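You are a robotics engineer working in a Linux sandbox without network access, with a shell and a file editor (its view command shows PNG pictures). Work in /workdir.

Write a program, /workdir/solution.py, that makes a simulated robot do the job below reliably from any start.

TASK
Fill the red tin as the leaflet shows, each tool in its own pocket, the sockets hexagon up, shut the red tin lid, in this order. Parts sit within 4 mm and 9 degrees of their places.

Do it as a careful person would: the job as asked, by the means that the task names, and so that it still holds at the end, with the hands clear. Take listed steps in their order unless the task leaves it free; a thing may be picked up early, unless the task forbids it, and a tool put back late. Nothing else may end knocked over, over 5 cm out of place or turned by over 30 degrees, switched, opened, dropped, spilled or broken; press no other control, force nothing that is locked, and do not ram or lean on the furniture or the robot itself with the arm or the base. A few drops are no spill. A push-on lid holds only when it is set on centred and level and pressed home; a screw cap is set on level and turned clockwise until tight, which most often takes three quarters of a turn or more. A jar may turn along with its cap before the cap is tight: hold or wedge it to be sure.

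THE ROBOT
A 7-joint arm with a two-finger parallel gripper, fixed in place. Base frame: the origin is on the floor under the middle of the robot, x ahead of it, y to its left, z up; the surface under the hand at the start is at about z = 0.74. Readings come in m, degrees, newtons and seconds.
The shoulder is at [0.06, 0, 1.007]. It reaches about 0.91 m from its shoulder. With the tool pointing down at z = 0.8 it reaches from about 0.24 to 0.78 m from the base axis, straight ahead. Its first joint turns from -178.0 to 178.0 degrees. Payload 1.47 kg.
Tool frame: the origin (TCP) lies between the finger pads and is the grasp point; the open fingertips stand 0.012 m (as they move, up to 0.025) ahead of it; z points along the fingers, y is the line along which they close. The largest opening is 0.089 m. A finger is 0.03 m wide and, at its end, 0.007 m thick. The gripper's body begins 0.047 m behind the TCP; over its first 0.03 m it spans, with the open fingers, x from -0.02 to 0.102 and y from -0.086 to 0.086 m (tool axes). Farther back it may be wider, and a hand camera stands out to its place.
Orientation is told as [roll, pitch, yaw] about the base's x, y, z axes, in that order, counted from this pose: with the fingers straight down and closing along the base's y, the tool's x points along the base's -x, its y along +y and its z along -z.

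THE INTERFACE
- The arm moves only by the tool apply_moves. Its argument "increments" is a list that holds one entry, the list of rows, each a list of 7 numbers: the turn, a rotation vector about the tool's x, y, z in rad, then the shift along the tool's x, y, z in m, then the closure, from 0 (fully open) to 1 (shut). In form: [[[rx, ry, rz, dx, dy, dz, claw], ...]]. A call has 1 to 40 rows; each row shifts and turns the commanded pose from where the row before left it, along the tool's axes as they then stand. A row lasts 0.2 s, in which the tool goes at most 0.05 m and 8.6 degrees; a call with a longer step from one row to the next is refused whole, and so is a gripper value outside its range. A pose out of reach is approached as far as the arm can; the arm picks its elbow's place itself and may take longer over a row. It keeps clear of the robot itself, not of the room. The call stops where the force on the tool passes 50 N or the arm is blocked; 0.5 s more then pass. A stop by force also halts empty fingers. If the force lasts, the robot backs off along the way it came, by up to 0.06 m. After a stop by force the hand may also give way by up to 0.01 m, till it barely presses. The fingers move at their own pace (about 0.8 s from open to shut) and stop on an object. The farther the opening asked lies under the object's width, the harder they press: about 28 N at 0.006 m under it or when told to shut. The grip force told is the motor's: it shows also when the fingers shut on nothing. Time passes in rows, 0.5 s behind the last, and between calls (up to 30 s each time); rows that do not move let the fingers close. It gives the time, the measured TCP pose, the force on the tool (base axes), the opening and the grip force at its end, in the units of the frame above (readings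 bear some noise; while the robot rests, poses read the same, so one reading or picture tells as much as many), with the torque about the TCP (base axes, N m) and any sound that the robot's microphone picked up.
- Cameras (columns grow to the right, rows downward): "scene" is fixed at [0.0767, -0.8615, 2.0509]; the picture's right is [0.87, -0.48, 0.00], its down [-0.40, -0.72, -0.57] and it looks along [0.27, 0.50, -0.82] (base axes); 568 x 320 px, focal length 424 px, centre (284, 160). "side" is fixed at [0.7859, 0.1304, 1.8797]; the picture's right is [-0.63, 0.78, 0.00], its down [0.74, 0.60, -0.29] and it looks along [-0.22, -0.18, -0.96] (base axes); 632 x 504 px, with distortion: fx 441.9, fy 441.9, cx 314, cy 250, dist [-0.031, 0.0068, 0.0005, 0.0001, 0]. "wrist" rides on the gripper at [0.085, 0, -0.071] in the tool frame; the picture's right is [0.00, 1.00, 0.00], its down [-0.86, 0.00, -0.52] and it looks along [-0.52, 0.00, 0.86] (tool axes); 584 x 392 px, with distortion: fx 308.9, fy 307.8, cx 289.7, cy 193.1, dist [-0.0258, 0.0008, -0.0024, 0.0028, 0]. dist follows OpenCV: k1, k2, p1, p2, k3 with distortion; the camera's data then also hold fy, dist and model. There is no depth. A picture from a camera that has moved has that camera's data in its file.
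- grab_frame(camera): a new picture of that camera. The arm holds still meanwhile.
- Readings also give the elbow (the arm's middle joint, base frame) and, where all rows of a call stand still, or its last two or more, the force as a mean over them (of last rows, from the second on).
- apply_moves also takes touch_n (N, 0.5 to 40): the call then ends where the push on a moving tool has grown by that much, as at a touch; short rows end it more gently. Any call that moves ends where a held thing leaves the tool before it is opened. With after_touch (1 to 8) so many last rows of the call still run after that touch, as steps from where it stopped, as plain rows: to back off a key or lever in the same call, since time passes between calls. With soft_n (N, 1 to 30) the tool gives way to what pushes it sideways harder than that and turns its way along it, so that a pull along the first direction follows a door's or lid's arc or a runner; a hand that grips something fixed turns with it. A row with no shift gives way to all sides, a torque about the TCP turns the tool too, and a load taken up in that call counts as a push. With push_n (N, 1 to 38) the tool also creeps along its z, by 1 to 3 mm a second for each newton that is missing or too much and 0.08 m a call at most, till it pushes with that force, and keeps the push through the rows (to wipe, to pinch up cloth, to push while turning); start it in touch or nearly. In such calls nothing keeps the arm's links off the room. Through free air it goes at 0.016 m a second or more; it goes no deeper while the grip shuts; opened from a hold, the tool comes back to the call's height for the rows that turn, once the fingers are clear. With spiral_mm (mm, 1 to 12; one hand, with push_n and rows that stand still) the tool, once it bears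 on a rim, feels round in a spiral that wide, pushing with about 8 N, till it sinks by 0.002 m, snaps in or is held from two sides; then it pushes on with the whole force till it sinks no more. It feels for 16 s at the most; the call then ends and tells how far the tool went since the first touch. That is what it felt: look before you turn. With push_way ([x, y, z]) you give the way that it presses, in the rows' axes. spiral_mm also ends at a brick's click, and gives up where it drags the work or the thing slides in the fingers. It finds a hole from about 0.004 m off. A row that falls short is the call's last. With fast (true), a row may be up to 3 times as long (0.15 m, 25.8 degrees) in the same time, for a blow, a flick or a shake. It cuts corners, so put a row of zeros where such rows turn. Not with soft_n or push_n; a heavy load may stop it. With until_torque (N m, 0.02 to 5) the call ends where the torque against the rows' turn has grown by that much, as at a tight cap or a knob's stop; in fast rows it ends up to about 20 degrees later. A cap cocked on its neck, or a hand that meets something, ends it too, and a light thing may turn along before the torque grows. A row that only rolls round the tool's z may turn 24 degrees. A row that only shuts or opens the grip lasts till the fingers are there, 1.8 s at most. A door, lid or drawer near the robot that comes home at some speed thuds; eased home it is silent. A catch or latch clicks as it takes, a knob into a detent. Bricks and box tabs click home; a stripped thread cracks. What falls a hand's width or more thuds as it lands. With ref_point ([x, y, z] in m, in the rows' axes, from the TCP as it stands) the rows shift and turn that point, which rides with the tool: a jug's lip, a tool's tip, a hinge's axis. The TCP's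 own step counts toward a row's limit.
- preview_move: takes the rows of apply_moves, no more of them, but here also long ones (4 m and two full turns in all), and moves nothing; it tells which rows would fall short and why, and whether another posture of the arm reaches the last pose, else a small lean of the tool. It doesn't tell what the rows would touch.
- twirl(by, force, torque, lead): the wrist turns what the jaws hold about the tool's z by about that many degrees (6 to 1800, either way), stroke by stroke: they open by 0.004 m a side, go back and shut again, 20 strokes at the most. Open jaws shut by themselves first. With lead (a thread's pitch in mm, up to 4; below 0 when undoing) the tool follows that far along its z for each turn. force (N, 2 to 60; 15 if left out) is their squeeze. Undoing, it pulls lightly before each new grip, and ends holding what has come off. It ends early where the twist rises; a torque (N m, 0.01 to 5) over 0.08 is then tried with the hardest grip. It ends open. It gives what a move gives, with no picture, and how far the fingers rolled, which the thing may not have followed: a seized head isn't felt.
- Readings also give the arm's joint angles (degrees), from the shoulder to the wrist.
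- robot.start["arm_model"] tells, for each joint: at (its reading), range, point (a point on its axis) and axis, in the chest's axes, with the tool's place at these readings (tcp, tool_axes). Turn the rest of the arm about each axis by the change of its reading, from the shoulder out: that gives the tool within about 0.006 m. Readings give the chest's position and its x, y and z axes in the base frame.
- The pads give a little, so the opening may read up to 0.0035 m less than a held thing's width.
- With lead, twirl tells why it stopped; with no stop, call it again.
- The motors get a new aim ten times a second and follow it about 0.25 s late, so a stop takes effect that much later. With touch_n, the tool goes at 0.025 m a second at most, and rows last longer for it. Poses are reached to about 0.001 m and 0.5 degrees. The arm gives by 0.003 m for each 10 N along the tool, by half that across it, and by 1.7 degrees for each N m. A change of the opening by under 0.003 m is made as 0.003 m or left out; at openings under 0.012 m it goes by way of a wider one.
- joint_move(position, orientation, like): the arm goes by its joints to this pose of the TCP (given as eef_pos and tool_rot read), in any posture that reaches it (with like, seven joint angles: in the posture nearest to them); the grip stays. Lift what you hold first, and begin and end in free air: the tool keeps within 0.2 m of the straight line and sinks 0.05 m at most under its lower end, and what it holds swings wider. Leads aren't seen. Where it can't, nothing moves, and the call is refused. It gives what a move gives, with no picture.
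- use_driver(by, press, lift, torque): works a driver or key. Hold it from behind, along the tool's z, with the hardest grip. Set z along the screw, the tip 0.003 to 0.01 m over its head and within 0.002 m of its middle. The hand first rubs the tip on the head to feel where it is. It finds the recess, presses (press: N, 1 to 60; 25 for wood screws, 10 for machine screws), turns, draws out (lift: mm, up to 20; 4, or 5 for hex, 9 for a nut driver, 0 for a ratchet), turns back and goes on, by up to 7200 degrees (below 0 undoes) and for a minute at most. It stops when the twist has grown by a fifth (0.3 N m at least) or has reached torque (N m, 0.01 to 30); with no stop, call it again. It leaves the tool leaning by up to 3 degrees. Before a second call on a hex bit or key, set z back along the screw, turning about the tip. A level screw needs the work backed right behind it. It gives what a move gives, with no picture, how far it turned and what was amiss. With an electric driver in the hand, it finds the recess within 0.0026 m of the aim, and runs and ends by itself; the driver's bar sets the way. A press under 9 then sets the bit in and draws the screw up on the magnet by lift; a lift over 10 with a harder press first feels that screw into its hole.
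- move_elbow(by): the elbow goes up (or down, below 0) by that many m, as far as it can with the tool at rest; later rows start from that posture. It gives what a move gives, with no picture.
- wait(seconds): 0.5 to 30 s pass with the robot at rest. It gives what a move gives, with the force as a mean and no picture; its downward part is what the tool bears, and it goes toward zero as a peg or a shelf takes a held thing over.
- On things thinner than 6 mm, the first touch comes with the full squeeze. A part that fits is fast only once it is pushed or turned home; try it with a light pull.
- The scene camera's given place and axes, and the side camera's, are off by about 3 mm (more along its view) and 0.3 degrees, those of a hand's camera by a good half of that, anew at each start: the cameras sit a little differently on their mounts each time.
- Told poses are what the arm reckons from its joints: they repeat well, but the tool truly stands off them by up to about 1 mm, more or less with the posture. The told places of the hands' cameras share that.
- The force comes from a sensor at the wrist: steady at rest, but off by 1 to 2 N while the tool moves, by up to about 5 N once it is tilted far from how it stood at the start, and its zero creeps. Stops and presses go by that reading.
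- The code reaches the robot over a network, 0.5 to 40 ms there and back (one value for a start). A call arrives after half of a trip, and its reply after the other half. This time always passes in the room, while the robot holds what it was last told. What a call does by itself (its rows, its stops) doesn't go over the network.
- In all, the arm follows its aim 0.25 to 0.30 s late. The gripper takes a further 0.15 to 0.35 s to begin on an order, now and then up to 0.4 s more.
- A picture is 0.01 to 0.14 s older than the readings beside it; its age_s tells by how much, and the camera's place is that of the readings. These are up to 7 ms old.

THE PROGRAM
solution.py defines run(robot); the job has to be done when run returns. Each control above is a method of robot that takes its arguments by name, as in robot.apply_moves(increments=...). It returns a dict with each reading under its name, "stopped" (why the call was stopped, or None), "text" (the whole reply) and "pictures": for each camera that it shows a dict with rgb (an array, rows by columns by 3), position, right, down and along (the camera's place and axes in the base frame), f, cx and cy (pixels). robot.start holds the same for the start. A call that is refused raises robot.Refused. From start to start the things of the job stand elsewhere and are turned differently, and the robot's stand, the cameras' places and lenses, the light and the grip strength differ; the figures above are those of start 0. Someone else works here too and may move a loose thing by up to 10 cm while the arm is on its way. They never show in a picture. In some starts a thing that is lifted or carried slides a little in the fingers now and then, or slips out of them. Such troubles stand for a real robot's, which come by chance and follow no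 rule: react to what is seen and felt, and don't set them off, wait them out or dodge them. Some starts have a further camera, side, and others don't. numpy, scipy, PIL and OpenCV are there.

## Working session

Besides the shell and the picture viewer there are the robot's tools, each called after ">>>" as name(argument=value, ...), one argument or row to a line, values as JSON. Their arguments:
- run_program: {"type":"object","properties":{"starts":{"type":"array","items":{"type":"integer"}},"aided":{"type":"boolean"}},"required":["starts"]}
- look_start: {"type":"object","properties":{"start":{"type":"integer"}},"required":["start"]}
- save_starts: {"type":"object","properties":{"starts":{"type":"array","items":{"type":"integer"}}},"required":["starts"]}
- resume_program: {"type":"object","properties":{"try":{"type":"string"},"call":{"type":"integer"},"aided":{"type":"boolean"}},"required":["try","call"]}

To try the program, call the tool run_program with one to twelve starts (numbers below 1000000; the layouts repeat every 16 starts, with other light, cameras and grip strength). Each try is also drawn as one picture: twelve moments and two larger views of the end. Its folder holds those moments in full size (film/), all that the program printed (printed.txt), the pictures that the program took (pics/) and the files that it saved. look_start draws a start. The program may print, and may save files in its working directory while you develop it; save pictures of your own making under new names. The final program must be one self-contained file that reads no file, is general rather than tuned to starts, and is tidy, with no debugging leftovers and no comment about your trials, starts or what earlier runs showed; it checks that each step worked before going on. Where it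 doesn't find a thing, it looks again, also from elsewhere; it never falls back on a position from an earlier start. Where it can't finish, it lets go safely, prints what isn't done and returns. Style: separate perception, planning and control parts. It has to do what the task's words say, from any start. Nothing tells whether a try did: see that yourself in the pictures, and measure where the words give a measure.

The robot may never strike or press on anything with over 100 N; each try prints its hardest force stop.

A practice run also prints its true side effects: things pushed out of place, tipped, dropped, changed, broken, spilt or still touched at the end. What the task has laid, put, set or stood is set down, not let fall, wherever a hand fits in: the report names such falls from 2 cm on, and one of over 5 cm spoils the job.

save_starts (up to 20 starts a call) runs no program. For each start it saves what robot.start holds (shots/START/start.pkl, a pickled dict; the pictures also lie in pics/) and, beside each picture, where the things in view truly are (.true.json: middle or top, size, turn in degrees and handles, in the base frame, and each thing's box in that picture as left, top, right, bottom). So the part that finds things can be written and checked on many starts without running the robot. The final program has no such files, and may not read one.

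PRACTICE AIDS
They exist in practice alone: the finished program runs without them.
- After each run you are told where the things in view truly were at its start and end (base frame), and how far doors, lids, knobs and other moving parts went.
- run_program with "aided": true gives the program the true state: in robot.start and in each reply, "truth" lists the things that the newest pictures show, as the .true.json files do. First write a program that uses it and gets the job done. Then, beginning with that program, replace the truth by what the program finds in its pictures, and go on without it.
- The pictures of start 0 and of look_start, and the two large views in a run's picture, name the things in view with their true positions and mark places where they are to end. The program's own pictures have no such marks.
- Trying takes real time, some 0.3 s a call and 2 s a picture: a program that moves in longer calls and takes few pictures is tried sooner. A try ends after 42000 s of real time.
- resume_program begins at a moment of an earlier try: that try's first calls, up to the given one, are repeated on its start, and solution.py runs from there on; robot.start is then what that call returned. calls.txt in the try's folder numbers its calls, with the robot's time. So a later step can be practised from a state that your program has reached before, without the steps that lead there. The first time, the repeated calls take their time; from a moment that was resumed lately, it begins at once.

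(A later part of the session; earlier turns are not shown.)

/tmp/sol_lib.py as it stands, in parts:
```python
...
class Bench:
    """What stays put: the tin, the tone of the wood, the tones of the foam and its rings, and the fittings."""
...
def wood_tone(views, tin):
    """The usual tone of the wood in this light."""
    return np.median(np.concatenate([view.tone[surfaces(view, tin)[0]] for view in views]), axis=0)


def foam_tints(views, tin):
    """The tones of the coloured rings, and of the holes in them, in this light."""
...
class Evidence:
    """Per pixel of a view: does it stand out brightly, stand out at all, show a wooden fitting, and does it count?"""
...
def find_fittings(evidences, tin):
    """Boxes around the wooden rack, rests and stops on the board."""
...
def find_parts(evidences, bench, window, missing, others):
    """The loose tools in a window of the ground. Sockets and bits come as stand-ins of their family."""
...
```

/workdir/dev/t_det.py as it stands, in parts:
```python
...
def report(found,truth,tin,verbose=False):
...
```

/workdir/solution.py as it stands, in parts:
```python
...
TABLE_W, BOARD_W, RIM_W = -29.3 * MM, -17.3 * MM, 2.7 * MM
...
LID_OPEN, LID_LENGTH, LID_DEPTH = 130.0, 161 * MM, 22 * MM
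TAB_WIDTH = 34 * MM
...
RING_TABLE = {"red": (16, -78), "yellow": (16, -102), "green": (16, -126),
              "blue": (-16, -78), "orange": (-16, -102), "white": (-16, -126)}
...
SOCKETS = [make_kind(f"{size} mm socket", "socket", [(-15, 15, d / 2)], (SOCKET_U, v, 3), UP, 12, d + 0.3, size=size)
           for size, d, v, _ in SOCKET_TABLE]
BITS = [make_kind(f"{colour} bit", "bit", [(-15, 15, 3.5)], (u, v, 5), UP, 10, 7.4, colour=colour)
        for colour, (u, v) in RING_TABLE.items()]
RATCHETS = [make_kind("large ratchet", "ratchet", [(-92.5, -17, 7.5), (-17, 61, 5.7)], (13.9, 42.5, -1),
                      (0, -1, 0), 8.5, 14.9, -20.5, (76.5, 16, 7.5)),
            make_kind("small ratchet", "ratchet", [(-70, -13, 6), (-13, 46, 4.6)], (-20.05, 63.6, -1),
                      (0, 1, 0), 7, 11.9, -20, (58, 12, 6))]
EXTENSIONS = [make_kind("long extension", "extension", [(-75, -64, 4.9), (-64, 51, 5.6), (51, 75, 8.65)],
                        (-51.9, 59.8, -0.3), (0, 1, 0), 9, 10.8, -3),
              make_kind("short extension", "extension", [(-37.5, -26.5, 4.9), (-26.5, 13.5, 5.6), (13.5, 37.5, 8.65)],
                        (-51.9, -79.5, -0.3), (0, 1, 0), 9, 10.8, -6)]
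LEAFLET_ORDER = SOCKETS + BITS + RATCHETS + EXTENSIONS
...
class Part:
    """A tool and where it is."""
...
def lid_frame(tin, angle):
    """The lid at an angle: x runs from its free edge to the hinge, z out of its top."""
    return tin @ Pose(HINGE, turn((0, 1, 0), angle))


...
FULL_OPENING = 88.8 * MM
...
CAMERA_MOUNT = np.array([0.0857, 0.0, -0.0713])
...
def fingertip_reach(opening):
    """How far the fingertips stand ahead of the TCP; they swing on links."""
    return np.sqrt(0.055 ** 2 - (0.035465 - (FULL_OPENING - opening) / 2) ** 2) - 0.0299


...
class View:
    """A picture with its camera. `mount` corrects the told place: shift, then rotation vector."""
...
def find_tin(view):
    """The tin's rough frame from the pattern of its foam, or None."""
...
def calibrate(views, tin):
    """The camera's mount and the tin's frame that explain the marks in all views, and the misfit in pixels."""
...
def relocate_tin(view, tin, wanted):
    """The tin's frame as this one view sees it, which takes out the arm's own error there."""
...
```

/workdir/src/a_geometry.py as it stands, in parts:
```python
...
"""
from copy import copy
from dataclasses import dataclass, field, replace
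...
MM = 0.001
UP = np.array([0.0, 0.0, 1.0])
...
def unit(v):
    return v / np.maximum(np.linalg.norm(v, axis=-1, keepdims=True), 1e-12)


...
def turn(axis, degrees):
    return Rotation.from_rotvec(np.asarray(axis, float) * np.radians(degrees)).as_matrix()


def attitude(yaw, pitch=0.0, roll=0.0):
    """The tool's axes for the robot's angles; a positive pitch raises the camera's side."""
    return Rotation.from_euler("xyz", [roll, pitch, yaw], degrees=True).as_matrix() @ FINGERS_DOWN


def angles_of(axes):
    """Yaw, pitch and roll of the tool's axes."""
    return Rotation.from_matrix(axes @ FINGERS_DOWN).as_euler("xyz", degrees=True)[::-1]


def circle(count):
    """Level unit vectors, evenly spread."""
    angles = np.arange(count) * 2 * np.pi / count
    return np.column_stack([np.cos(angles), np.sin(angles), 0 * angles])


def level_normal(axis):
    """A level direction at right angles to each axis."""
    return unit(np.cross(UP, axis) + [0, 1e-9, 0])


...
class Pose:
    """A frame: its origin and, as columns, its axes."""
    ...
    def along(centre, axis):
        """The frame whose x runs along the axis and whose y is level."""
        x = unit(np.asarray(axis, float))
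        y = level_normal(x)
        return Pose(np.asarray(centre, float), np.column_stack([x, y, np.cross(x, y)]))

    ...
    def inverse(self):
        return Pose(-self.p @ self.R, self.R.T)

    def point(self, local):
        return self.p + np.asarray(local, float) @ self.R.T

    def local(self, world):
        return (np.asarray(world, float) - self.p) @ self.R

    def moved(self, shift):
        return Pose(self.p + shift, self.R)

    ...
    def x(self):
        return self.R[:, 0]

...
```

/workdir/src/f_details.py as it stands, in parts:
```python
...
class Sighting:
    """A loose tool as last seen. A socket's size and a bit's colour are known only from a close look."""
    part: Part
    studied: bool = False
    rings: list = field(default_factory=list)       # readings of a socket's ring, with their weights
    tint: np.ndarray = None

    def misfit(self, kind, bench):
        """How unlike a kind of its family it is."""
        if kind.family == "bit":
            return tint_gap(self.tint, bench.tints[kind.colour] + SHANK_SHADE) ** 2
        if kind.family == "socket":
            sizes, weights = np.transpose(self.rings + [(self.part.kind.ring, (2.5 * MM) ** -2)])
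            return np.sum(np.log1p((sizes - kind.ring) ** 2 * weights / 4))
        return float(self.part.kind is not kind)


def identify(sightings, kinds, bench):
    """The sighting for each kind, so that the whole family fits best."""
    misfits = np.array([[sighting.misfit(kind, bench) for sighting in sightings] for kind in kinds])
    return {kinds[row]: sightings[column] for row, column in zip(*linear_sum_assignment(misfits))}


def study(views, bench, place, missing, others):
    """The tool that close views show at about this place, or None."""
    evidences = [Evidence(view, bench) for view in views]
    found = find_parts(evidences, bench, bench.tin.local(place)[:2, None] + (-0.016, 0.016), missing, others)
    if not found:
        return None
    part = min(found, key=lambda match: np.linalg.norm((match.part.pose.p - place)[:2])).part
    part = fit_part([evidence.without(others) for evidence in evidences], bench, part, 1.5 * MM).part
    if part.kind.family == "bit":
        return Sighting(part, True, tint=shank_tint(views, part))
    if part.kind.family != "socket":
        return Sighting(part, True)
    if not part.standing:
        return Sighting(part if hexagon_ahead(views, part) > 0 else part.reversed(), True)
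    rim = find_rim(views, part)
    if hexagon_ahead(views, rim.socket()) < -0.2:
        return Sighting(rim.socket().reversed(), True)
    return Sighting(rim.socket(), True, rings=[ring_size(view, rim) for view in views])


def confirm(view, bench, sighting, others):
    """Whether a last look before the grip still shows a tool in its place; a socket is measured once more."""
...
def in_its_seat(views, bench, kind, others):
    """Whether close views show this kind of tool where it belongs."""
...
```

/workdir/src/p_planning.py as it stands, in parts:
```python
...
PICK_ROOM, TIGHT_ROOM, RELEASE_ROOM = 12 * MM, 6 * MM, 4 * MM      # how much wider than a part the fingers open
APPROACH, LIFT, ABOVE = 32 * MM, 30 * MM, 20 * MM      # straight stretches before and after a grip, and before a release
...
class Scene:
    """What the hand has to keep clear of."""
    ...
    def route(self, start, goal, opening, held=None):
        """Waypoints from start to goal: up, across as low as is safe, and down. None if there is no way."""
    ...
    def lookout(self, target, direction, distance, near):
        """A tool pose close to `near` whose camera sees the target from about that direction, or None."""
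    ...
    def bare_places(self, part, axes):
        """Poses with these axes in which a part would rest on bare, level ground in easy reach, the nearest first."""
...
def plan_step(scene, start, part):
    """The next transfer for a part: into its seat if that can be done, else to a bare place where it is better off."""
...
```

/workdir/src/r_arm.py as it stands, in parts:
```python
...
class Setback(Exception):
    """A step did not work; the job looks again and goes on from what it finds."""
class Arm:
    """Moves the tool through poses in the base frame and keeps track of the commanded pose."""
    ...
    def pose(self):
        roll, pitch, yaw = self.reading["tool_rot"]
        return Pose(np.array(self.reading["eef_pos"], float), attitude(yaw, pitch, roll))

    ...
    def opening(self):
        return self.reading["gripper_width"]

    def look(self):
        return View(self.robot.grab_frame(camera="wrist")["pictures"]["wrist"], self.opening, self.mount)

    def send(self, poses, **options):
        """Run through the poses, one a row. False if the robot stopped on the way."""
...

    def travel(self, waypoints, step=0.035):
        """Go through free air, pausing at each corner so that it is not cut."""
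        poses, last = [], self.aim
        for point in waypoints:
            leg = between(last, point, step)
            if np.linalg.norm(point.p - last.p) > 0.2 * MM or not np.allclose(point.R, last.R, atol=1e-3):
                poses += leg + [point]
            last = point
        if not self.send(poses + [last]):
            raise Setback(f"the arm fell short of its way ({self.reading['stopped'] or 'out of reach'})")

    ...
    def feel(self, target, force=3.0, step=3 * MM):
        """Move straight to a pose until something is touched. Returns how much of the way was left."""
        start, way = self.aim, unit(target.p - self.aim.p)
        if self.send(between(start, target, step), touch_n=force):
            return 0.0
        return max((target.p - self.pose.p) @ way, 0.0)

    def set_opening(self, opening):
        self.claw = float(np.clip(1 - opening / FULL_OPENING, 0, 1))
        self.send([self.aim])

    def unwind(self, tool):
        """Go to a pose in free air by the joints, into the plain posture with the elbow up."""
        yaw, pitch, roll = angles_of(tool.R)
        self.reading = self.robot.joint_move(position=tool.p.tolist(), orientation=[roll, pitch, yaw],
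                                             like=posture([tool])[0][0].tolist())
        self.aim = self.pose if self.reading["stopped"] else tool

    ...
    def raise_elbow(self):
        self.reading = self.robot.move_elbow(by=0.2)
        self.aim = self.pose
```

```bash
cd /workdir && cat > src/s_job.py <<'E'
# ======================================================================================
# Control: the job
# ======================================================================================

HOME = Pose(np.array([0.52, 0.0, 1.12]), attitude(180, 20))
STEPS_PER_TOOL = 12
TOUCH = 3.0
# Camera places over the tin, with the tool's yaw and pitch, that tell the camera's mount from the tin's place.
CALIBRATION_VIEWS = (((0, 0, 0.22), 180, 15), ((-0.015, -0.14, 0.18), 90, 0), ((-0.015, -0.02, 0.18), 90, 0),
                     ((-0.015, 0.04, 0.18), 270, 0), ((-0.015, 0.16, 0.18), 270, 0))
SURVEY_PLACES = ([(0.14, 0.24), (0.14, 0.42)] + [(-0.03, v) for v in (0.44, 0.22, 0, -0.22, -0.44)]
                 + [(0.14, -0.24), (0.14, -0.42)] + [(-0.2, v) for v in (-0.44, -0.22, 0, 0.22, 0.44)])


class Job:
    """Keeps track of where the tools are and brings them into the tin one by one."""

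    def __init__(self, robot):
        self.arm = Arm(robot)
        self.bench = None
        self.loose, self.seated = [], {}
        self.held = None            # the part between the fingers, in the tool's frame
        self.vain_surveys = 0

    @property
    def tin(self):
        return self.bench.tin

    @property
    def missing(self):
        return [kind for kind in LEAFLET_ORDER if kind not in self.seated]

    def parts(self, but=None):
        return [sighting.part for sighting in self.loose if sighting is not but] + list(self.seated.values())

    def scene(self, but=None):
        return Scene(self.tin, self.parts(but), self.bench.fittings)

    # ---------------------------------------------------------------------- moving about

    def go(self, goal, scene=None, opening=None):
        """Travel to a tool pose, the empty fingers opening as given on the way."""
        arm, scene = self.arm, scene or self.scene()
        widest = max(arm.opening, opening or 0)
        if self.held is None and 25 < arm.swivel < 70:
            arm.raise_elbow()
        way = scene.route(arm.aim, goal, widest, self.held)
        if self.held is None and (way is None or arm.swivel > 35):
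            arm.travel(scene.route(arm.aim, HOME, arm.opening) or [arm.aim.moved(UP * 0.12)])
            arm.unwind(HOME)
            way = scene.route(HOME, goal, opening or widest)
        if way is None:
            raise Setback("there is no clear way for the arm")
        arm.travel(way, opening=opening)

    def look_at(self, target, directions, distance):
        """Views of a place from those of the directions that the camera can get to."""
        views, scene = [], self.scene()
        for direction in directions:
            tool = scene.lookout(target, direction, distance, self.arm.aim)
            if tool is not None:
                with suppress(Setback):
                    self.go(tool, scene, FULL_OPENING)
                    views.append(self.arm.look())
        return views

    def look_closely(self, part):
        return self.look_at(part.pose.p + UP * 0.01 * part.standing, sight_lines(part, self.tin),
                            0.21 if part.kind.half_length > 0.05 else 0.165)

    # ---------------------------------------------------------------------- finding things

    def get_bearings(self):
        """Find the tin, and measure its place together with the hand camera's mount."""
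        arm = self.arm
        arm.set_opening(FULL_OPENING)
        for shift in ((0, 0, 0), (0, -0.15, 0), (0, 0.15, 0), (-0.08, -0.3, 0), (-0.08, 0.3, 0), (0.04, 0, -0.06)):
            arm.unwind(HOME.moved(shift))
            tin = find_tin(arm.look())
            if tin is None:
                continue
            self.bench, views = Bench(tin), []
            for camera, yaw, pitch in CALIBRATION_VIEWS:
                axes = tin.R @ attitude(yaw, pitch)
                with suppress(Setback):
                    self.go(Pose(tin.point(camera) - axes @ CAMERA_MOUNT, axes))
                    views.append(arm.look())
            _, tin, misfit = calibrate(views, tin)
            if misfit < 0.6:
                self.bench = Bench(tin)
                arm.mount, tin, _ = calibrate(views, tin, self.feel_foam())
                self.bench = Bench(tin, tints=foam_tints([View(v.picture, v.opening, arm.mount) for v in views], tin))
                return
        raise Setback("the tin was not found")

    def feel_foam(self):
        """The foam's height by touch, or None if nothing is felt about where it was seen."""
        spot = Pose(self.tin.point((0, -0.045, fingertip_reach(0))), self.tin.R @ attitude(270))
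        self.go(spot.moved(UP * 0.03), opening=0)
        self.arm.shift(-UP * 0.02)
        left = self.arm.feel(spot.moved(-UP * 6 * MM), TOUCH, 2 * MM)
        height = self.arm.pose.p[2] - fingertip_reach(0)
        self.arm.shift(UP * 0.04)
        return height if 0 < left < 12 * MM else None

    def survey(self):
        """Look over the whole table for tools that are not accounted for; each time from other places."""
        offset = 0.06 * circle(3)[self.vain_surveys % 3] * (self.vain_surveys > 0)
        height = 0.3 - 0.03 * self.vain_surveys
        views = [view for u, v in SURVEY_PLACES for view in self.look_at(self.tin.point((u, v, TABLE_W)) + offset, [UP], height)]
        if not self.bench.fittings:
            self.bench = replace(self.bench, wood=wood_tone(views, self.tin))
            self.bench = replace(self.bench, fittings=find_fittings([Evidence(view, self.bench) for view in views], self.tin))
        found = find_parts([Evidence(view, self.bench) for view in views], self.bench, WORK_AREA, self.missing, self.parts())
        self.loose += [Sighting(match.part) for match in found]

    def study(self, sighting):
        """Replace a sighting by what a close look shows there."""
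        views = self.look_closely(sighting.part)
        self.loose.remove(sighting)
        closer = study(views, self.bench, sighting.part.pose.p, self.missing, self.parts()) if views else None
        if closer:
            self.loose.append(closer)

    def take_stock(self, kind):
        """The missing kinds that this one could be mistaken for, and close sightings of them."""
        def alike(other):
            return other is kind or (kind.upright and other.family == kind.family)

        kinds, surveyed = list(filter(alike, self.missing)), False
        while True:
            for sighting in sorted(self.loose, key=lambda s: s.part.pose.p[1]):
                if alike(sighting.part.kind) and not sighting.studied:
                    self.study(sighting)
            sightings = [sighting for sighting in self.loose if alike(sighting.part.kind)]
            if len(sightings) >= len(kinds):
                self.vain_surveys = 0
                return kinds, sightings
            self.vain_surveys += surveyed
            if self.vain_surveys >= 4:
                return kinds, sightings
            self.survey()
            surveyed = True

    # ---------------------------------------------------------------------- handling a tool

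    def pick_up(self, sighting, transfer):
        """Take the part; False if the last look before the grip gives reason to think again."""
        arm, seen_at = self.arm, sighting.part.pose.p
        self.go(transfer.pick.moved(-transfer.pick.z * APPROACH), self.scene(sighting), transfer.opening)
        if not confirm(arm.look(), self.bench, sighting, self.parts(sighting)):
            raise Setback("the tool is no longer where it was seen")
        if transfer.to_seat and self.choose(transfer.part.kind) is not sighting:
            return False
        shift = sighting.part.pose.p - seen_at
        if arm.feel(transfer.pick.moved(shift), TOUCH, 4 * MM) > 2.5 * MM:
            raise Setback("the fingers met something on their way to the tool")
        arm.set_opening(0)
        if abs(arm.opening - transfer.width) > (1.5 if transfer.to_seat else 4) * MM:
            arm.set_opening(transfer.opening)
            raise Setback("the fingers did not close on the tool as they should")
        self.held = gripped(transfer.part.kind, arm.pose.inverse() @ transfer.part.pose.moved(shift))
        self.loose.remove(sighting)
        arm.shift(UP * LIFT)
        return True

    def lower(self, tool, step=2.5 * MM):
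        """Lower the load until it or a finger is borne; returns how far that is above the given pose."""
        self.arm.feel(tool.moved(-UP * 5 * MM), TOUCH, step)
        if self.arm.opening < 3 * MM:
            raise Setback("the tool slipped out of the fingers")
        return self.arm.pose.p[2] - tool.p[2]

    def release(self):
        part, self.held = Part(self.held.kind, self.arm.pose @ self.held.pose), None
        self.arm.set_opening(self.arm.opening + RELEASE_ROOM)
        self.arm.shift(UP * 0.035)
        return part

    def set_down(self, place):
        """Set the load down on bare ground; it will be looked at afresh."""
        self.go(place.moved(UP * ABOVE))
        self.arm.shift(UP * (8 * MM - ABOVE))
        self.lower(place, 2 * MM)
        self.loose.append(Sighting(self.release()))

    def insert(self, transfer):
        """Put the load into its pocket, feeling round for it if need be, and let go."""
        arm, kind = self.arm, self.held.kind
        self.go(transfer.place.moved(UP * ABOVE))
        marks = [index for index, colour in enumerate([None] * len(SOCKETS) + list(RING_TABLE))
                 if all(other.colour != colour for other in self.seated)]
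        goal = relocate_tin(arm.look(), self.tin, marks) @ self.tin.inverse() @ transfer.goal
        place = transfer.place.moved(goal.p - (transfer.place @ self.held.pose).p)
        depth = kind.sink - (transfer.goal.p - self.tin.point(kind.seat.p))[2]
        for offset in search_offsets(kind, goal):
            arm.travel([place.moved(offset + UP * (depth + 4 * MM))], 0.012)
            short = self.lower(place.moved(offset))
            if short < max(depth - 3 * MM, 3 * MM):
                break
        else:
            arm.shift(UP * LIFT)
            raise Setback("the tool does not go into its pocket")
        if short > 3 * MM:
            arm.feel(place.moved(offset), 12, 2 * MM)
        self.release()

    def check_seat(self, kind):
        """Look into a pocket and note whether its tool is there."""
        part = Part(kind, self.tin @ kind.seat)
        self.seated.pop(kind, None)
        others = self.parts()
        views = self.look_at(part.pose.p, [self.tin.R @ unit(np.array([-0.25, v, 0.8])) for v in (-0.5, 0.5)], 0.18)
        if views and in_its_seat(views, self.bench, kind, others):
            self.seated[kind] = part
        return kind in self.seated

    def let_go(self):
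        """After a setback: set down what is still held, on bare ground if it can be, and lift the hand clear."""
        arm = self.arm
        if self.held is not None and arm.opening > 3 * MM:
            with suppress(Setback):
                part = Part(self.held.kind, arm.pose @ self.held.pose)
                place = next(iter(refuges(self.scene(), arm.aim, part, arm.opening)), None)
                if place is not None:
                    self.set_down(place)
        if self.held is not None and arm.opening > 3 * MM:
            with suppress(Setback):
                self.lower(Pose(np.r_[arm.aim.p[:2], self.tin.p[2] + TABLE_W], arm.aim.R))
                self.loose.append(Sighting(self.release()))
        if self.held is not None:
            for sighting in self.loose:
                sighting.studied &= bool(np.linalg.norm((sighting.part.pose.p - arm.pose.p)[:2]) > 0.05)
        self.held = None
        with suppress(Setback):
            arm.shift(UP * max(self.tin.p[2] + 0.07 - arm.aim.p[2], 0))

    def choose(self, kind):
        """The sighting to handle next for the sake of this kind. Fallen sockets are stood up before any is sized."""
        kinds, sightings = self.take_stock(kind)
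        fallen = [s for s in sightings if kind.family == "socket" and s.part.fallen and not s.out_of_reach]
        return fallen[0] if fallen else identify(sightings, kinds, self.bench).get(kind)

    def put_away(self, kind):
        """Bring one tool into its pocket, by way of as many other moves as that takes."""
        for _ in range(STEPS_PER_TOOL):
            sighting = self.choose(kind)
            if sighting is None or sighting.out_of_reach:
                return
            part = sighting.part if sighting.part.fallen else Part(kind, sighting.part.pose)
            transfer = plan_step(self.scene(sighting), HOME, part)
            if transfer is None:
                sighting.out_of_reach = True
                continue
            try:
                if not self.pick_up(sighting, transfer):
                    continue
                if not transfer.to_seat:
                    self.set_down(transfer.place)
                    continue
                self.insert(transfer)
            except Setback:
                sighting.studied = False
                dropped_at_seat = self.held is not None and np.linalg.norm(self.arm.pose.p - transfer.place.p) < 0.05
                self.let_go()
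                if not (dropped_at_seat and transfer.to_seat):
                    continue
            if self.check_seat(kind):
                return

    def fill(self):
        """Put the tools away in the leaflet's order, then go over the tin and make up for what is amiss."""
        for _ in range(2):
            for kind in self.missing:
                self.put_away(kind)
            self.check_tin()
            if not self.missing:
                return
            self.loose, self.vain_surveys = [], 0

    def check_tin(self):
        """Look over the whole tin, and more closely into each pocket that does not seem to hold its tool."""
        directions = [self.tin.R @ unit(np.array([-0.2, v, 0.8])) for v in (-0.4, 0.4)]
        for middle in (-0.08, 0.08):
            views = self.look_at(self.tin.point((0, middle, 0)), directions, 0.23)
            for kind in LEAFLET_ORDER:
                if (kind.seat.p[1] > 0) == (middle > 0):
                    others = [part for part in self.seated.values() if part.kind is not kind]
                    if kind not in self.seated or not views or not in_its_seat(views, self.bench, kind, others):
                        self.check_seat(kind)


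E
cat > src/t_lid.py <<'E'
# ======================================================================================
# Control: the lid
# ======================================================================================

TAB = np.array([-167.5, 0, 5]) * MM         # in the lid's frame
PRESS_SPOT = np.array([-140 * MM, 0, LID_DEPTH])
LID_BALANCED, LID_AJAR = 80.0, 6.0


def swing_lid(job, start, end, pitch, pad_x):
    """Take the lid by the edges of its tab, with that corner of the pads, and swing it. False if the tab isn't there."""
    arm, axes = job.arm, job.tin.R @ attitude(180, pitch)

    def at(angle, out=0.0):
        return Pose(lid_frame(job.tin, angle).point(TAB - (out, 0, 0)) - axes @ (pad_x, 0, 0.021), axes)

    job.go(at(start, 0.04), Scene(job.tin, job.parts(), lid_angle=start), TAB_WIDTH + 10 * MM)
    if arm.feel(at(start), 4, 4 * MM) < 3 * MM:
        arm.set_opening(0)
    holding = abs(arm.opening - TAB_WIDTH) < 4 * MM
    if holding:
        arm.send([at(angle) for angle in np.linspace(start, end, int(abs(start - end) / 2.5))] + [at(end)], soft_n=5)
    arm.set_opening(TAB_WIDTH + 10 * MM)
    arm.shift(at(end if holding else start, 0.04).p - at(end if holding else start).p)
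    return holding


def press_lid(job):
    """Press the lid down with the closed fingers, harder each time, until it stays shut."""
    arm, axes = job.arm, job.tin.R @ attitude(180)
    home = Pose(lid_frame(job.tin, 0).point(PRESS_SPOT) + UP * fingertip_reach(0), axes)
    job.go(home.moved(UP * 0.06), Scene(job.tin, job.parts(), lid_angle=2 * LID_AJAR), 0)
    for force in (12, 24, 38):
        arm.feel(home.moved(-UP * 0.025), force, 3 * MM)
        arm.shift(UP * (home.p[2] + 0.012 - arm.aim.p[2]))
        arm.feel(home.moved(-UP * 5 * MM), 2, 1.5 * MM)
        gap = arm.pose.p[2] - home.p[2]
        if gap < 2 * MM:
            break
    arm.shift(UP * 0.1)
    return gap < 2 * MM


def shut_lid(job):
    """Swing the lid over, ease it down with a second grip, and press it home."""
    if not any(swing_lid(job, LID_OPEN, LID_BALANCED, 15, -10.5 * MM) for _ in range(3)):
        return False
    swing_lid(job, LID_BALANCED, LID_AJAR, 0, 12 * MM)
    return press_lid(job)


def run(robot):
    job, shut = Job(robot), False
    try:
        job.get_bearings()
        job.fill()
        shut = not job.missing and shut_lid(job)
    except (Setback, robot.Refused) as trouble:
        print(f"Stopped: {trouble}")
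        if job.bench is not None:
            job.let_go()
    if job.missing:
        print("Not in the tin: " + ", ".join(kind.name for kind in job.missing))
    if not shut:
        print("The lid is not shut.")
E
python3 - <<'E'
s=open('/workdir/src/a_geometry.py').read()
s=s.replace("from copy import copy","from contextlib import suppress\nfrom copy import copy")
open('/workdir/src/a_geometry.py','w').write(s)
s=open('/workdir/src/f_details.py').read()
s=s.replace("    studied: bool = False\n","    studied: bool = False\n    out_of_reach: bool = False\n")
s=s.replace("Sighting(part, True, tint","Sighting(part, studied=True, tint").replace(", True)",", studied=True)").replace("True, rings=","studied=True, rings=").replace("studied=studied","studied")
s=s.replace('''    misfits = np.array([[sighting.misfit(kind, bench) for sighting in sightings] for kind in kinds])
''','''    misfits = np.reshape([sighting.misfit(kind, bench) for kind in kinds for sighting in sightings], (len(kinds), -1))
''')
open('/workdir/src/f_details.py','w').write(s)
s=open('/workdir/src/p_planning.py').read()
s+='''def gripped(kind, pose):
    """A part, given in the tool's frame, once the closing fingers have squared it up between them."""
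    axis = pose.x * ((0, 1, 0) if abs(pose.x[1]) > 0.8 else (1, 0, 1))
    return Part(kind, Pose.along(pose.p * (1, 0, 1), axis))


def refuges(scene, tool, part, opening):
    """Tool poses, turned as now, that would set the held part on bare ground."""
    for goal in scene.bare_places(part, [UP if part.standing else part.pose.x]):
        place = tool.moved(goal.p - part.pose.p)
        if scene.route(tool, place.moved(UP * ABOVE), opening, Part(part.kind, tool.inverse() @ part.pose)):
            yield place


def search_offsets(kind, seat):
    """Where to try for a pocket, one after the other: a spiral for round pockets, mostly along for long ones."""
    if kind.upright:
        return [0.5 * MM * np.sqrt(count) * turn(UP, 137.5 * count)[:, 0] for count in range(22)]
    steps = ((0, 0), (1.5, 0), (-1.5, 0), (0, 1), (0, -1), (3, 0), (-3, 0), (4.5, 0), (-4.5, 0))
    return [(along * seat.x + across * seat.y) * MM for along, across in steps]


def sight_lines(part, tin):
    """Directions from which to study a part: all round a standing one, across and along a lying one."""
    if part.standing:
        sides = [tin.R @ turn(UP, bearing)[:, 0] for bearing in (-130, -10, 10, 130)[::1] if bearing != -10]
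    else:
        sides = [part.pose.y, level_normal(part.pose.y), -part.pose.y, -level_normal(part.pose.y)]
    return [unit(UP + 0.65 * side) for side in sides]


'''
s=s.replace("for bearing in (-130, -10, 10, 130)[::1] if bearing != -10]","for bearing in (-120, 0, 120)]")
open('/workdir/src/p_planning.py','w').write(s)
s=open('/workdir/src/r_arm.py').read()
s=s.replace('''    def travel(self, waypoints, step=0.035):
        """Go through free air, pausing at each corner so that it is not cut."""
        poses, last = [], self.aim
''','''    def travel(self, waypoints, step=0.035, opening=None):
        """Go through free air, pausing at each corner so that it is not cut, and come out with that opening."""
        poses, last = [], self.aim
        if opening is not None and abs(opening - self.opening) > 2 * MM:
            self.travel(waypoints[:1], step)
            self.set_opening(opening)
            waypoints, last = waypoints[1:], self.aim
''')
open('/workdir/src/r_arm.py','w').write(s)
E
grep -n "studied" src/f_details.py
cat > dev/spy.py <<'E'


# ---- development wrapper
import pickle,sys,inspect,time as _time
np.set_printoptions(precision=1,suppress=True,linewidth=200)
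LOG=open('log.txt','w'); SPY=[None]
NUM={'twenty-two':22,'nineteen':19,'seventeen':17,'fifteen':15,'fourteen':14,'thirteen':13,'twelve':12,'eleven':11,'ten':10}
def kind_of(name):
    w=name.split()
    if 'leaflet' in name: return None
    if 'socket' in name: return next(k for k in SOCKETS if int(k.name[:2])==NUM[w[0]])
    if w[-1]=='bit': return next(k for k in BITS if k.colour==w[0])
    if w[-1]=='ratchet': return RATCHETS[w[0]=='small']
    if w[-1]=='extension': return EXTENSIONS[w[0]=='short']
def say(*a): print('##',*a,file=LOG); LOG.flush()
def where():
    names=[f.function for f in inspect.stack(0)]
    return next((n for n in ('check_seat','check_tin','study','survey','pick_up','insert','get_bearings','shut_lid') if n in names),'other').replace('_','')
class Spy:
    def __init__(s,robot):
        s.r=robot; s.start=robot.start; s.Refused=robot.Refused; s.truth={}; s.n=0; s.last=robot.start; s.take(robot.start); s.calls=0; s.kind='none'; s.job=None
    def take(s,d):
        for t in d.get('truth') or []: s.truth[t['name']]=dict(t,seen=s.n)
    def __getattr__(s,name):
        def call(**kw):
            d=getattr(s.r,name)(**kw); s.calls+=1
            if name=='grab_frame':
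                s.n+=1; s.take(d); p=dict(d['pictures'][kw['camera']]); p.update(truth=dict(s.truth),n=s.n,width=s.last['gripper_width'],eef_pos=s.last['eef_pos'],tool_rot=s.last['tool_rot'],call=s.calls)
                j=s.job; p['parts']=[(q.kind.name,q.pose.p,q.pose.x) for q in j.parts()]; p['held']=j.held and (j.held.kind.name,j.held.pose.p,j.held.pose.x)
                tag=s.kind+'_'+where(); pickle.dump(p,open(f'{s.n:03d}_{tag}.pkl','wb')); print(s.calls,'pic',s.n,tag,file=LOG)
            else:
                s.last=d
                extra={k:v for k,v in d.items() if k not in ('stopped','text','time','eef_pos','tool_rot','contact_force','wrist_torque','gripper_width','grip_force','joint angles','elbow','chest position','chest axes','truth','pictures','arm_model','mean force') and not k.startswith('joints allow')}
                print(s.calls,name[:5],len(kw.get('increments',[[]])[0]),{k:v for k,v in kw.items() if k not in('increments','position','orientation','like')} or '','t',d['time'],d['eef_pos'],d['tool_rot'],'F',d['contact_force'],'w',d['gripper_width'],d['grip_force'],np.round(d['joint angles']).astype(int).tolist(),(d['stopped'] or '')[:70],extra or '',file=LOG)
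            LOG.flush()
            return d
        return call
def _desc(p):
    j=SPY[0].job; s='%s %s ax %s'%(p.kind.name,j.tin.local(p.pose.p)*1e3,np.round(p.pose.x,2).tolist())
    T=[(np.linalg.norm(np.array(t['centre'])-p.pose.p),n,t) for n,t in SPY[0].truth.items() if kind_of(n)]
    if T:
        _,n,t=min(T,key=lambda x:x[0]); s+=' | true %s e %s yaw %s tilt %s'%(kind_of(n).name,(p.pose.p-t['centre'])*1e3,t['yaw'],t['tilt'])
    return s
def _after(owner,name,report):
    inner=getattr(owner,name) if owner else globals()[name]
    def outer(*a,**k):
        t=_time.process_time(); r=inner(*a,**k); line=report(r,*a)
        if line: say(name,line,'(%.0fs)'%(_time.process_time()-t) if _time.process_time()-t>4 else '')
        return r
    setattr(owner,name,outer) if owner else globals().__setitem__(name,outer)
def _setback(s,*a): Exception.__init__(s,*a); say('SETBACK',SPY[0].kind,*a,'call',SPY[0].calls,'pic',SPY[0].n,[f.function for f in inspect.stack(0)[1:5]])
Setback.__init__=_setback
_put=Job.put_away
def _put2(s,k): SPY[0].kind=k.name.replace(' ','')[:9]; _put(s,k)
Job.put_away=_put2
def _dump(r,s):
    b=s.bench; pickle.dump((s.arm.mount,b.tin.p,b.tin.R,b.wood,b.tints,[(f.frame.p,f.frame.R,f.half) for f in b.fittings]),open('cal.pickle','wb'))
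    return '%d loose, %d missing, rough: %s'%(len(s.loose),len(s.missing),'; '.join(x.part.kind.name[:9]+str(np.round(s.tin.local(x.part.pose.p)[:2]*1e3).astype(int)) for x in s.loose if not x.studied))
_after(Job,'survey',_dump)
_after(None,'calibrate',lambda r,*a:'mount %s tin %s misfit %.2f'%(r[0]*1e3,r[1].p*1e3,r[2]))
_after(Job,'feel_foam',lambda r,*a:str(r))
_after(None,'study',lambda r,v,b,place,*a:'%d views '%len(v)+('NOTHING at %s'%(b.tin.local(place)*1e3) if r is None else _desc(r.part)+' '+' '.join('%.1f/%.1f'%(d*1e3,w**-.5*1e3) for d,w in r.rings)))
_after(None,'confirm',lambda r,v,b,s,*a:('' if r else 'REFUTED ')+_desc(s.part)+' '+' '.join('%.1f/%.1f'%(d*1e3,w**-.5*1e3) for d,w in s.rings[-1:]))
_after(None,'plan_step',lambda r,sc,st,p:'NOPLAN '+_desc(p) if r is None else '%s %s pick %s place %s w %.1f o %.1f goal %s'%('SEAT' if r.to_seat else 'VIA',p.kind.name,angles_of(r.pick.R).round(),angles_of(r.place.R).round(),r.width*1e3,r.opening*1e3,sc.tin.local(r.goal.p)*1e3))
_after(Job,'lower',lambda r,*a:'short %.1f'%(r*1e3))
_after(None,'relocate_tin',lambda r,v,t,*a:str((r.p-t.p)*1e3))
_after(None,'in_its_seat',lambda r,v,b,k,*a:('' if r else 'NOTSEATED ')+where()+' '+_desc(Part(k,b.tin@k.seat)))
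_after(None,'swing_lid',lambda r,*a:str(r)); _after(None,'press_lid',lambda r,*a:str(r))
_init=Job.__init__
def _init2(s,r): _init(s,r); SPY[0].job=s
Job.__init__=_init2
_run=run
def run(robot):
    SPY[0]=Spy(robot); _run(SPY[0]); say('END',SPY[0].calls,'calls',SPY[0].n,'pics',SPY[0].last['time'],'s')
E
cat > dev/build.sh <<'E'
#!/bin/sh
cd /workdir; cat src/[a-y]_*.py $@ > solution.py; python3 -m py_compile solution.py && (python3 -m pyflakes solution.py 2>/dev/null; wc -l solution.py)
E
chmod +x dev/build.sh; dev/build.sh dev/spy.py
```

```text
114:    studied: bool = False
144:        return Sighting(part, studied=True, tint=shank_tint(views, part))
146:        return Sighting(part, studied=True)
148:        return Sighting(part if hexagon_ahead(views, part) > 0 else part.reversed(), studied=True)
151:        return Sighting(rim.socket().reversed(), studied=True)
152:    return Sighting(rim.socket(), studied=True, rings=[ring_size(view, rim) for view in views])
1909 solution.py
```

>>> run_program(
  starts=[52,53],
  aided=true,
)

```text
start 52: the program ran to its end; ended at 3983 s after 2322 calls; force stops 0; side effects: none; picture: runs/015_start52/film.png
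truly, at the start (base frame, m): twenty-two millimetre chrome socket middle [0.782, 0.086, 0.767], turned -90.0 degrees; nineteen millimetre chrome socket middle [0.575, 0.209, 0.753], turned 179.0 degrees; seventeen millimetre chrome socket middle [0.493, 0.058, 0.755], turned 153.0 degrees; fifteen millimetre chrome socket middle [0.776, -0.011, 0.767], turned -169.0 degrees; fourteen millimetre chrome socket middle [0.499, 0.226, 0.755], turned 171.0 degrees; thirteen millimetre chrome socket middle [0.475, 0.144, 0.755], turned -125.0 degrees; twelve millimetre chrome socket middle [0.659, 0.048, 0.767], turned 79.0 degrees; eleven millimetre chrome socket middle [0.616, -0.004, 0.767], turned -103.0 degrees; ten millimetre chrome socket middle [0.509, 0.123, 0.767], turned 6.0 degrees; red cross bit middle [0.742, 0.033, 0.769], turned -90.0 degrees; yellow hex bit middle [0.742, 0.153, 0.769], turned -90.0 degrees; green star bit middle [0.742, 0.063, 0.769], turned -90.0 degrees; blue flat bit middle [0.742, 0.003, 0.769], turned -90.0 degrees; orange square bit middle [0.742, 0.093, 0.769], turned -90.0 degrees; white triangle bit middle [0.742, 0.123, 0.769], turned -90.0 degrees; large knurled ratchet middle [0.631, -0.382, 0.771], turned 0.0 degrees
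truly, at the end (base frame, m): twenty-two millimetre chrome socket middle [0.664, -0.062, 0.772], turned -165.0 degrees; nineteen millimetre chrome socket middle [0.664, -0.1, 0.772], turned 155.0 degrees; seventeen millimetre chrome socket middle [0.663, -0.134, 0.772], turned 153.0 degrees; fifteen millimetre chrome socket middle [0.776, -0.011, 0.767], turned -169.0 degrees; fourteen millimetre chrome socket middle [0.663, -0.197, 0.772], turned 170.0 degrees; thirteen millimetre chrome socket middle [0.663, -0.227, 0.772], turned -169.0 degrees; twelve millimetre chrome socket middle [0.663, -0.255, 0.772], turned 79.0 degrees; eleven millimetre chrome socket middle [0.664, -0.281, 0.772], turned -119.0 degrees; ten millimetre chrome socket middle [0.663, -0.304, 0.778], turned -103.0 degrees; large knurled ratchet middle [0.62, -0.139, 0.775], turned -90.0 degrees; small knurled ratchet middle [0.586, -0.119, 0.776], turned 90.0 degrees; long chrome extension middle [0.553, -0.123, 0.769], turned -90.0 degrees; short chrome extension middle [0.553, -0.262, 0.769], turned -89.0 degrees; red tin lid middle [0.753, -0.182, 0.822], turned to 130.0 degrees (shut 0.0, open 130.0); red tin middle [0.605, -0.182, 0.762], turned -90.0 degrees; grey work board middle [0.667, -0.182, 0.752], turned -90.0 degrees
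truly, parts that move: red tin lid turns from 0 (shut) to 130 (open) degrees: 130 at the start, 130 to 130 on the way, 130 at the end
solution.py:735: RuntimeWarning: divide by zero encountered in scalar divide
  return Match(part, outstanding - EVEN_ODDS * in_sight, outstanding / max(in_sight, 1), in_sight / whole)
Not in the tin: 15 mm socket, 10 mm socket, blue bit, small ratchet
The lid is not shut.

start 53: the program ran to its end; ended at 3605 s after 2129 calls; force stops 0; side effects: none; picture: runs/015_start53/film.png
truly, at the start (base frame, m): twenty-two millimetre chrome socket middle [0.747, 0.115, 0.767], turned -102.0 degrees; nineteen millimetre chrome socket middle [0.428, 0.092, 0.755], turned 122.0 degrees; seventeen millimetre chrome socket middle [0.408, 0.036, 0.755], turned 173.0 degrees; fifteen millimetre chrome socket middle [0.637, 0.051, 0.767], turned 34.0 degrees; fourteen millimetre chrome socket middle [0.427, 0.176, 0.755], turned 33.0 degrees; thirteen millimetre chrome socket middle [0.531, 0.123, 0.767], turned -173.0 degrees; twelve millimetre chrome socket middle [0.673, 0.258, 0.749], turned -1.0 degrees; eleven millimetre chrome socket middle [0.59, 0.036, 0.767], turned 178.0 degrees; ten millimetre chrome socket middle [0.499, 0.135, 0.767], turned -90.0 degrees; red cross bit middle [0.692, 0.083, 0.769], turned -90.0 degrees; yellow hex bit middle [0.692, 0.203, 0.769], turned -90.0 degrees; blue flat bit middle [0.692, 0.053, 0.769], turned -90.0 degrees; white triangle bit middle [0.692, 0.173, 0.769], turned -90.0 degrees; large knurled ratchet middle [0.581, -0.332, 0.771], turned 0.0 degrees; small knurled ratchet middle [0.569, -0.384, 0.772], turned 0.0 degrees; long chrome extension middle [0.567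, -0.427, 0.765], turned 0.0 degrees
truly, at the end (base frame, m): twenty-two millimetre chrome socket middle [0.613, -0.012, 0.772], turned -102.0 degrees; nineteen millimetre chrome socket middle [0.614, -0.05, 0.772], turned 123.0 degrees; seventeen millimetre chrome socket middle [0.613, -0.084, 0.772], turned 173.0 degrees; fifteen millimetre chrome socket middle [0.614, -0.117, 0.772], turned 33.0 degrees; fourteen millimetre chrome socket middle [0.613, -0.147, 0.772], turned 33.0 degrees; thirteen millimetre chrome socket middle [0.613, -0.176, 0.772], turned 112.0 degrees; twelve millimetre chrome socket middle [0.613, -0.205, 0.772], turned -31.0 degrees; eleven millimetre chrome socket middle [0.613, -0.231, 0.772], turned 178.0 degrees; ten millimetre chrome socket middle [0.614, -0.258, 0.772], turned -90.0 degrees; large knurled ratchet middle [0.57, -0.089, 0.775], turned -90.0 degrees; small knurled ratchet middle [0.535, -0.068, 0.776], turned 90.0 degrees; long chrome extension middle [0.504, -0.073, 0.769], turned -90.0 degrees; short chrome extension middle [0.504, -0.211, 0.769], turned -90.0 degrees; red tin lid middle [0.703, -0.132, 0.822], turned to 130.0 degrees (shut 0.0, open 130.0); red tin middle [0.555, -0.132, 0.762], turned -90.0 degrees; grey work board middle [0.617, -0.132, 0.752], turned -90.0 degrees
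truly, parts that move: red tin lid turns from 0 (shut) to 130 (open) degrees: 130 at the start, 130 to 130 on the way, 130 at the end
Not in the tin: small ratchet
The lid is not shut.
```

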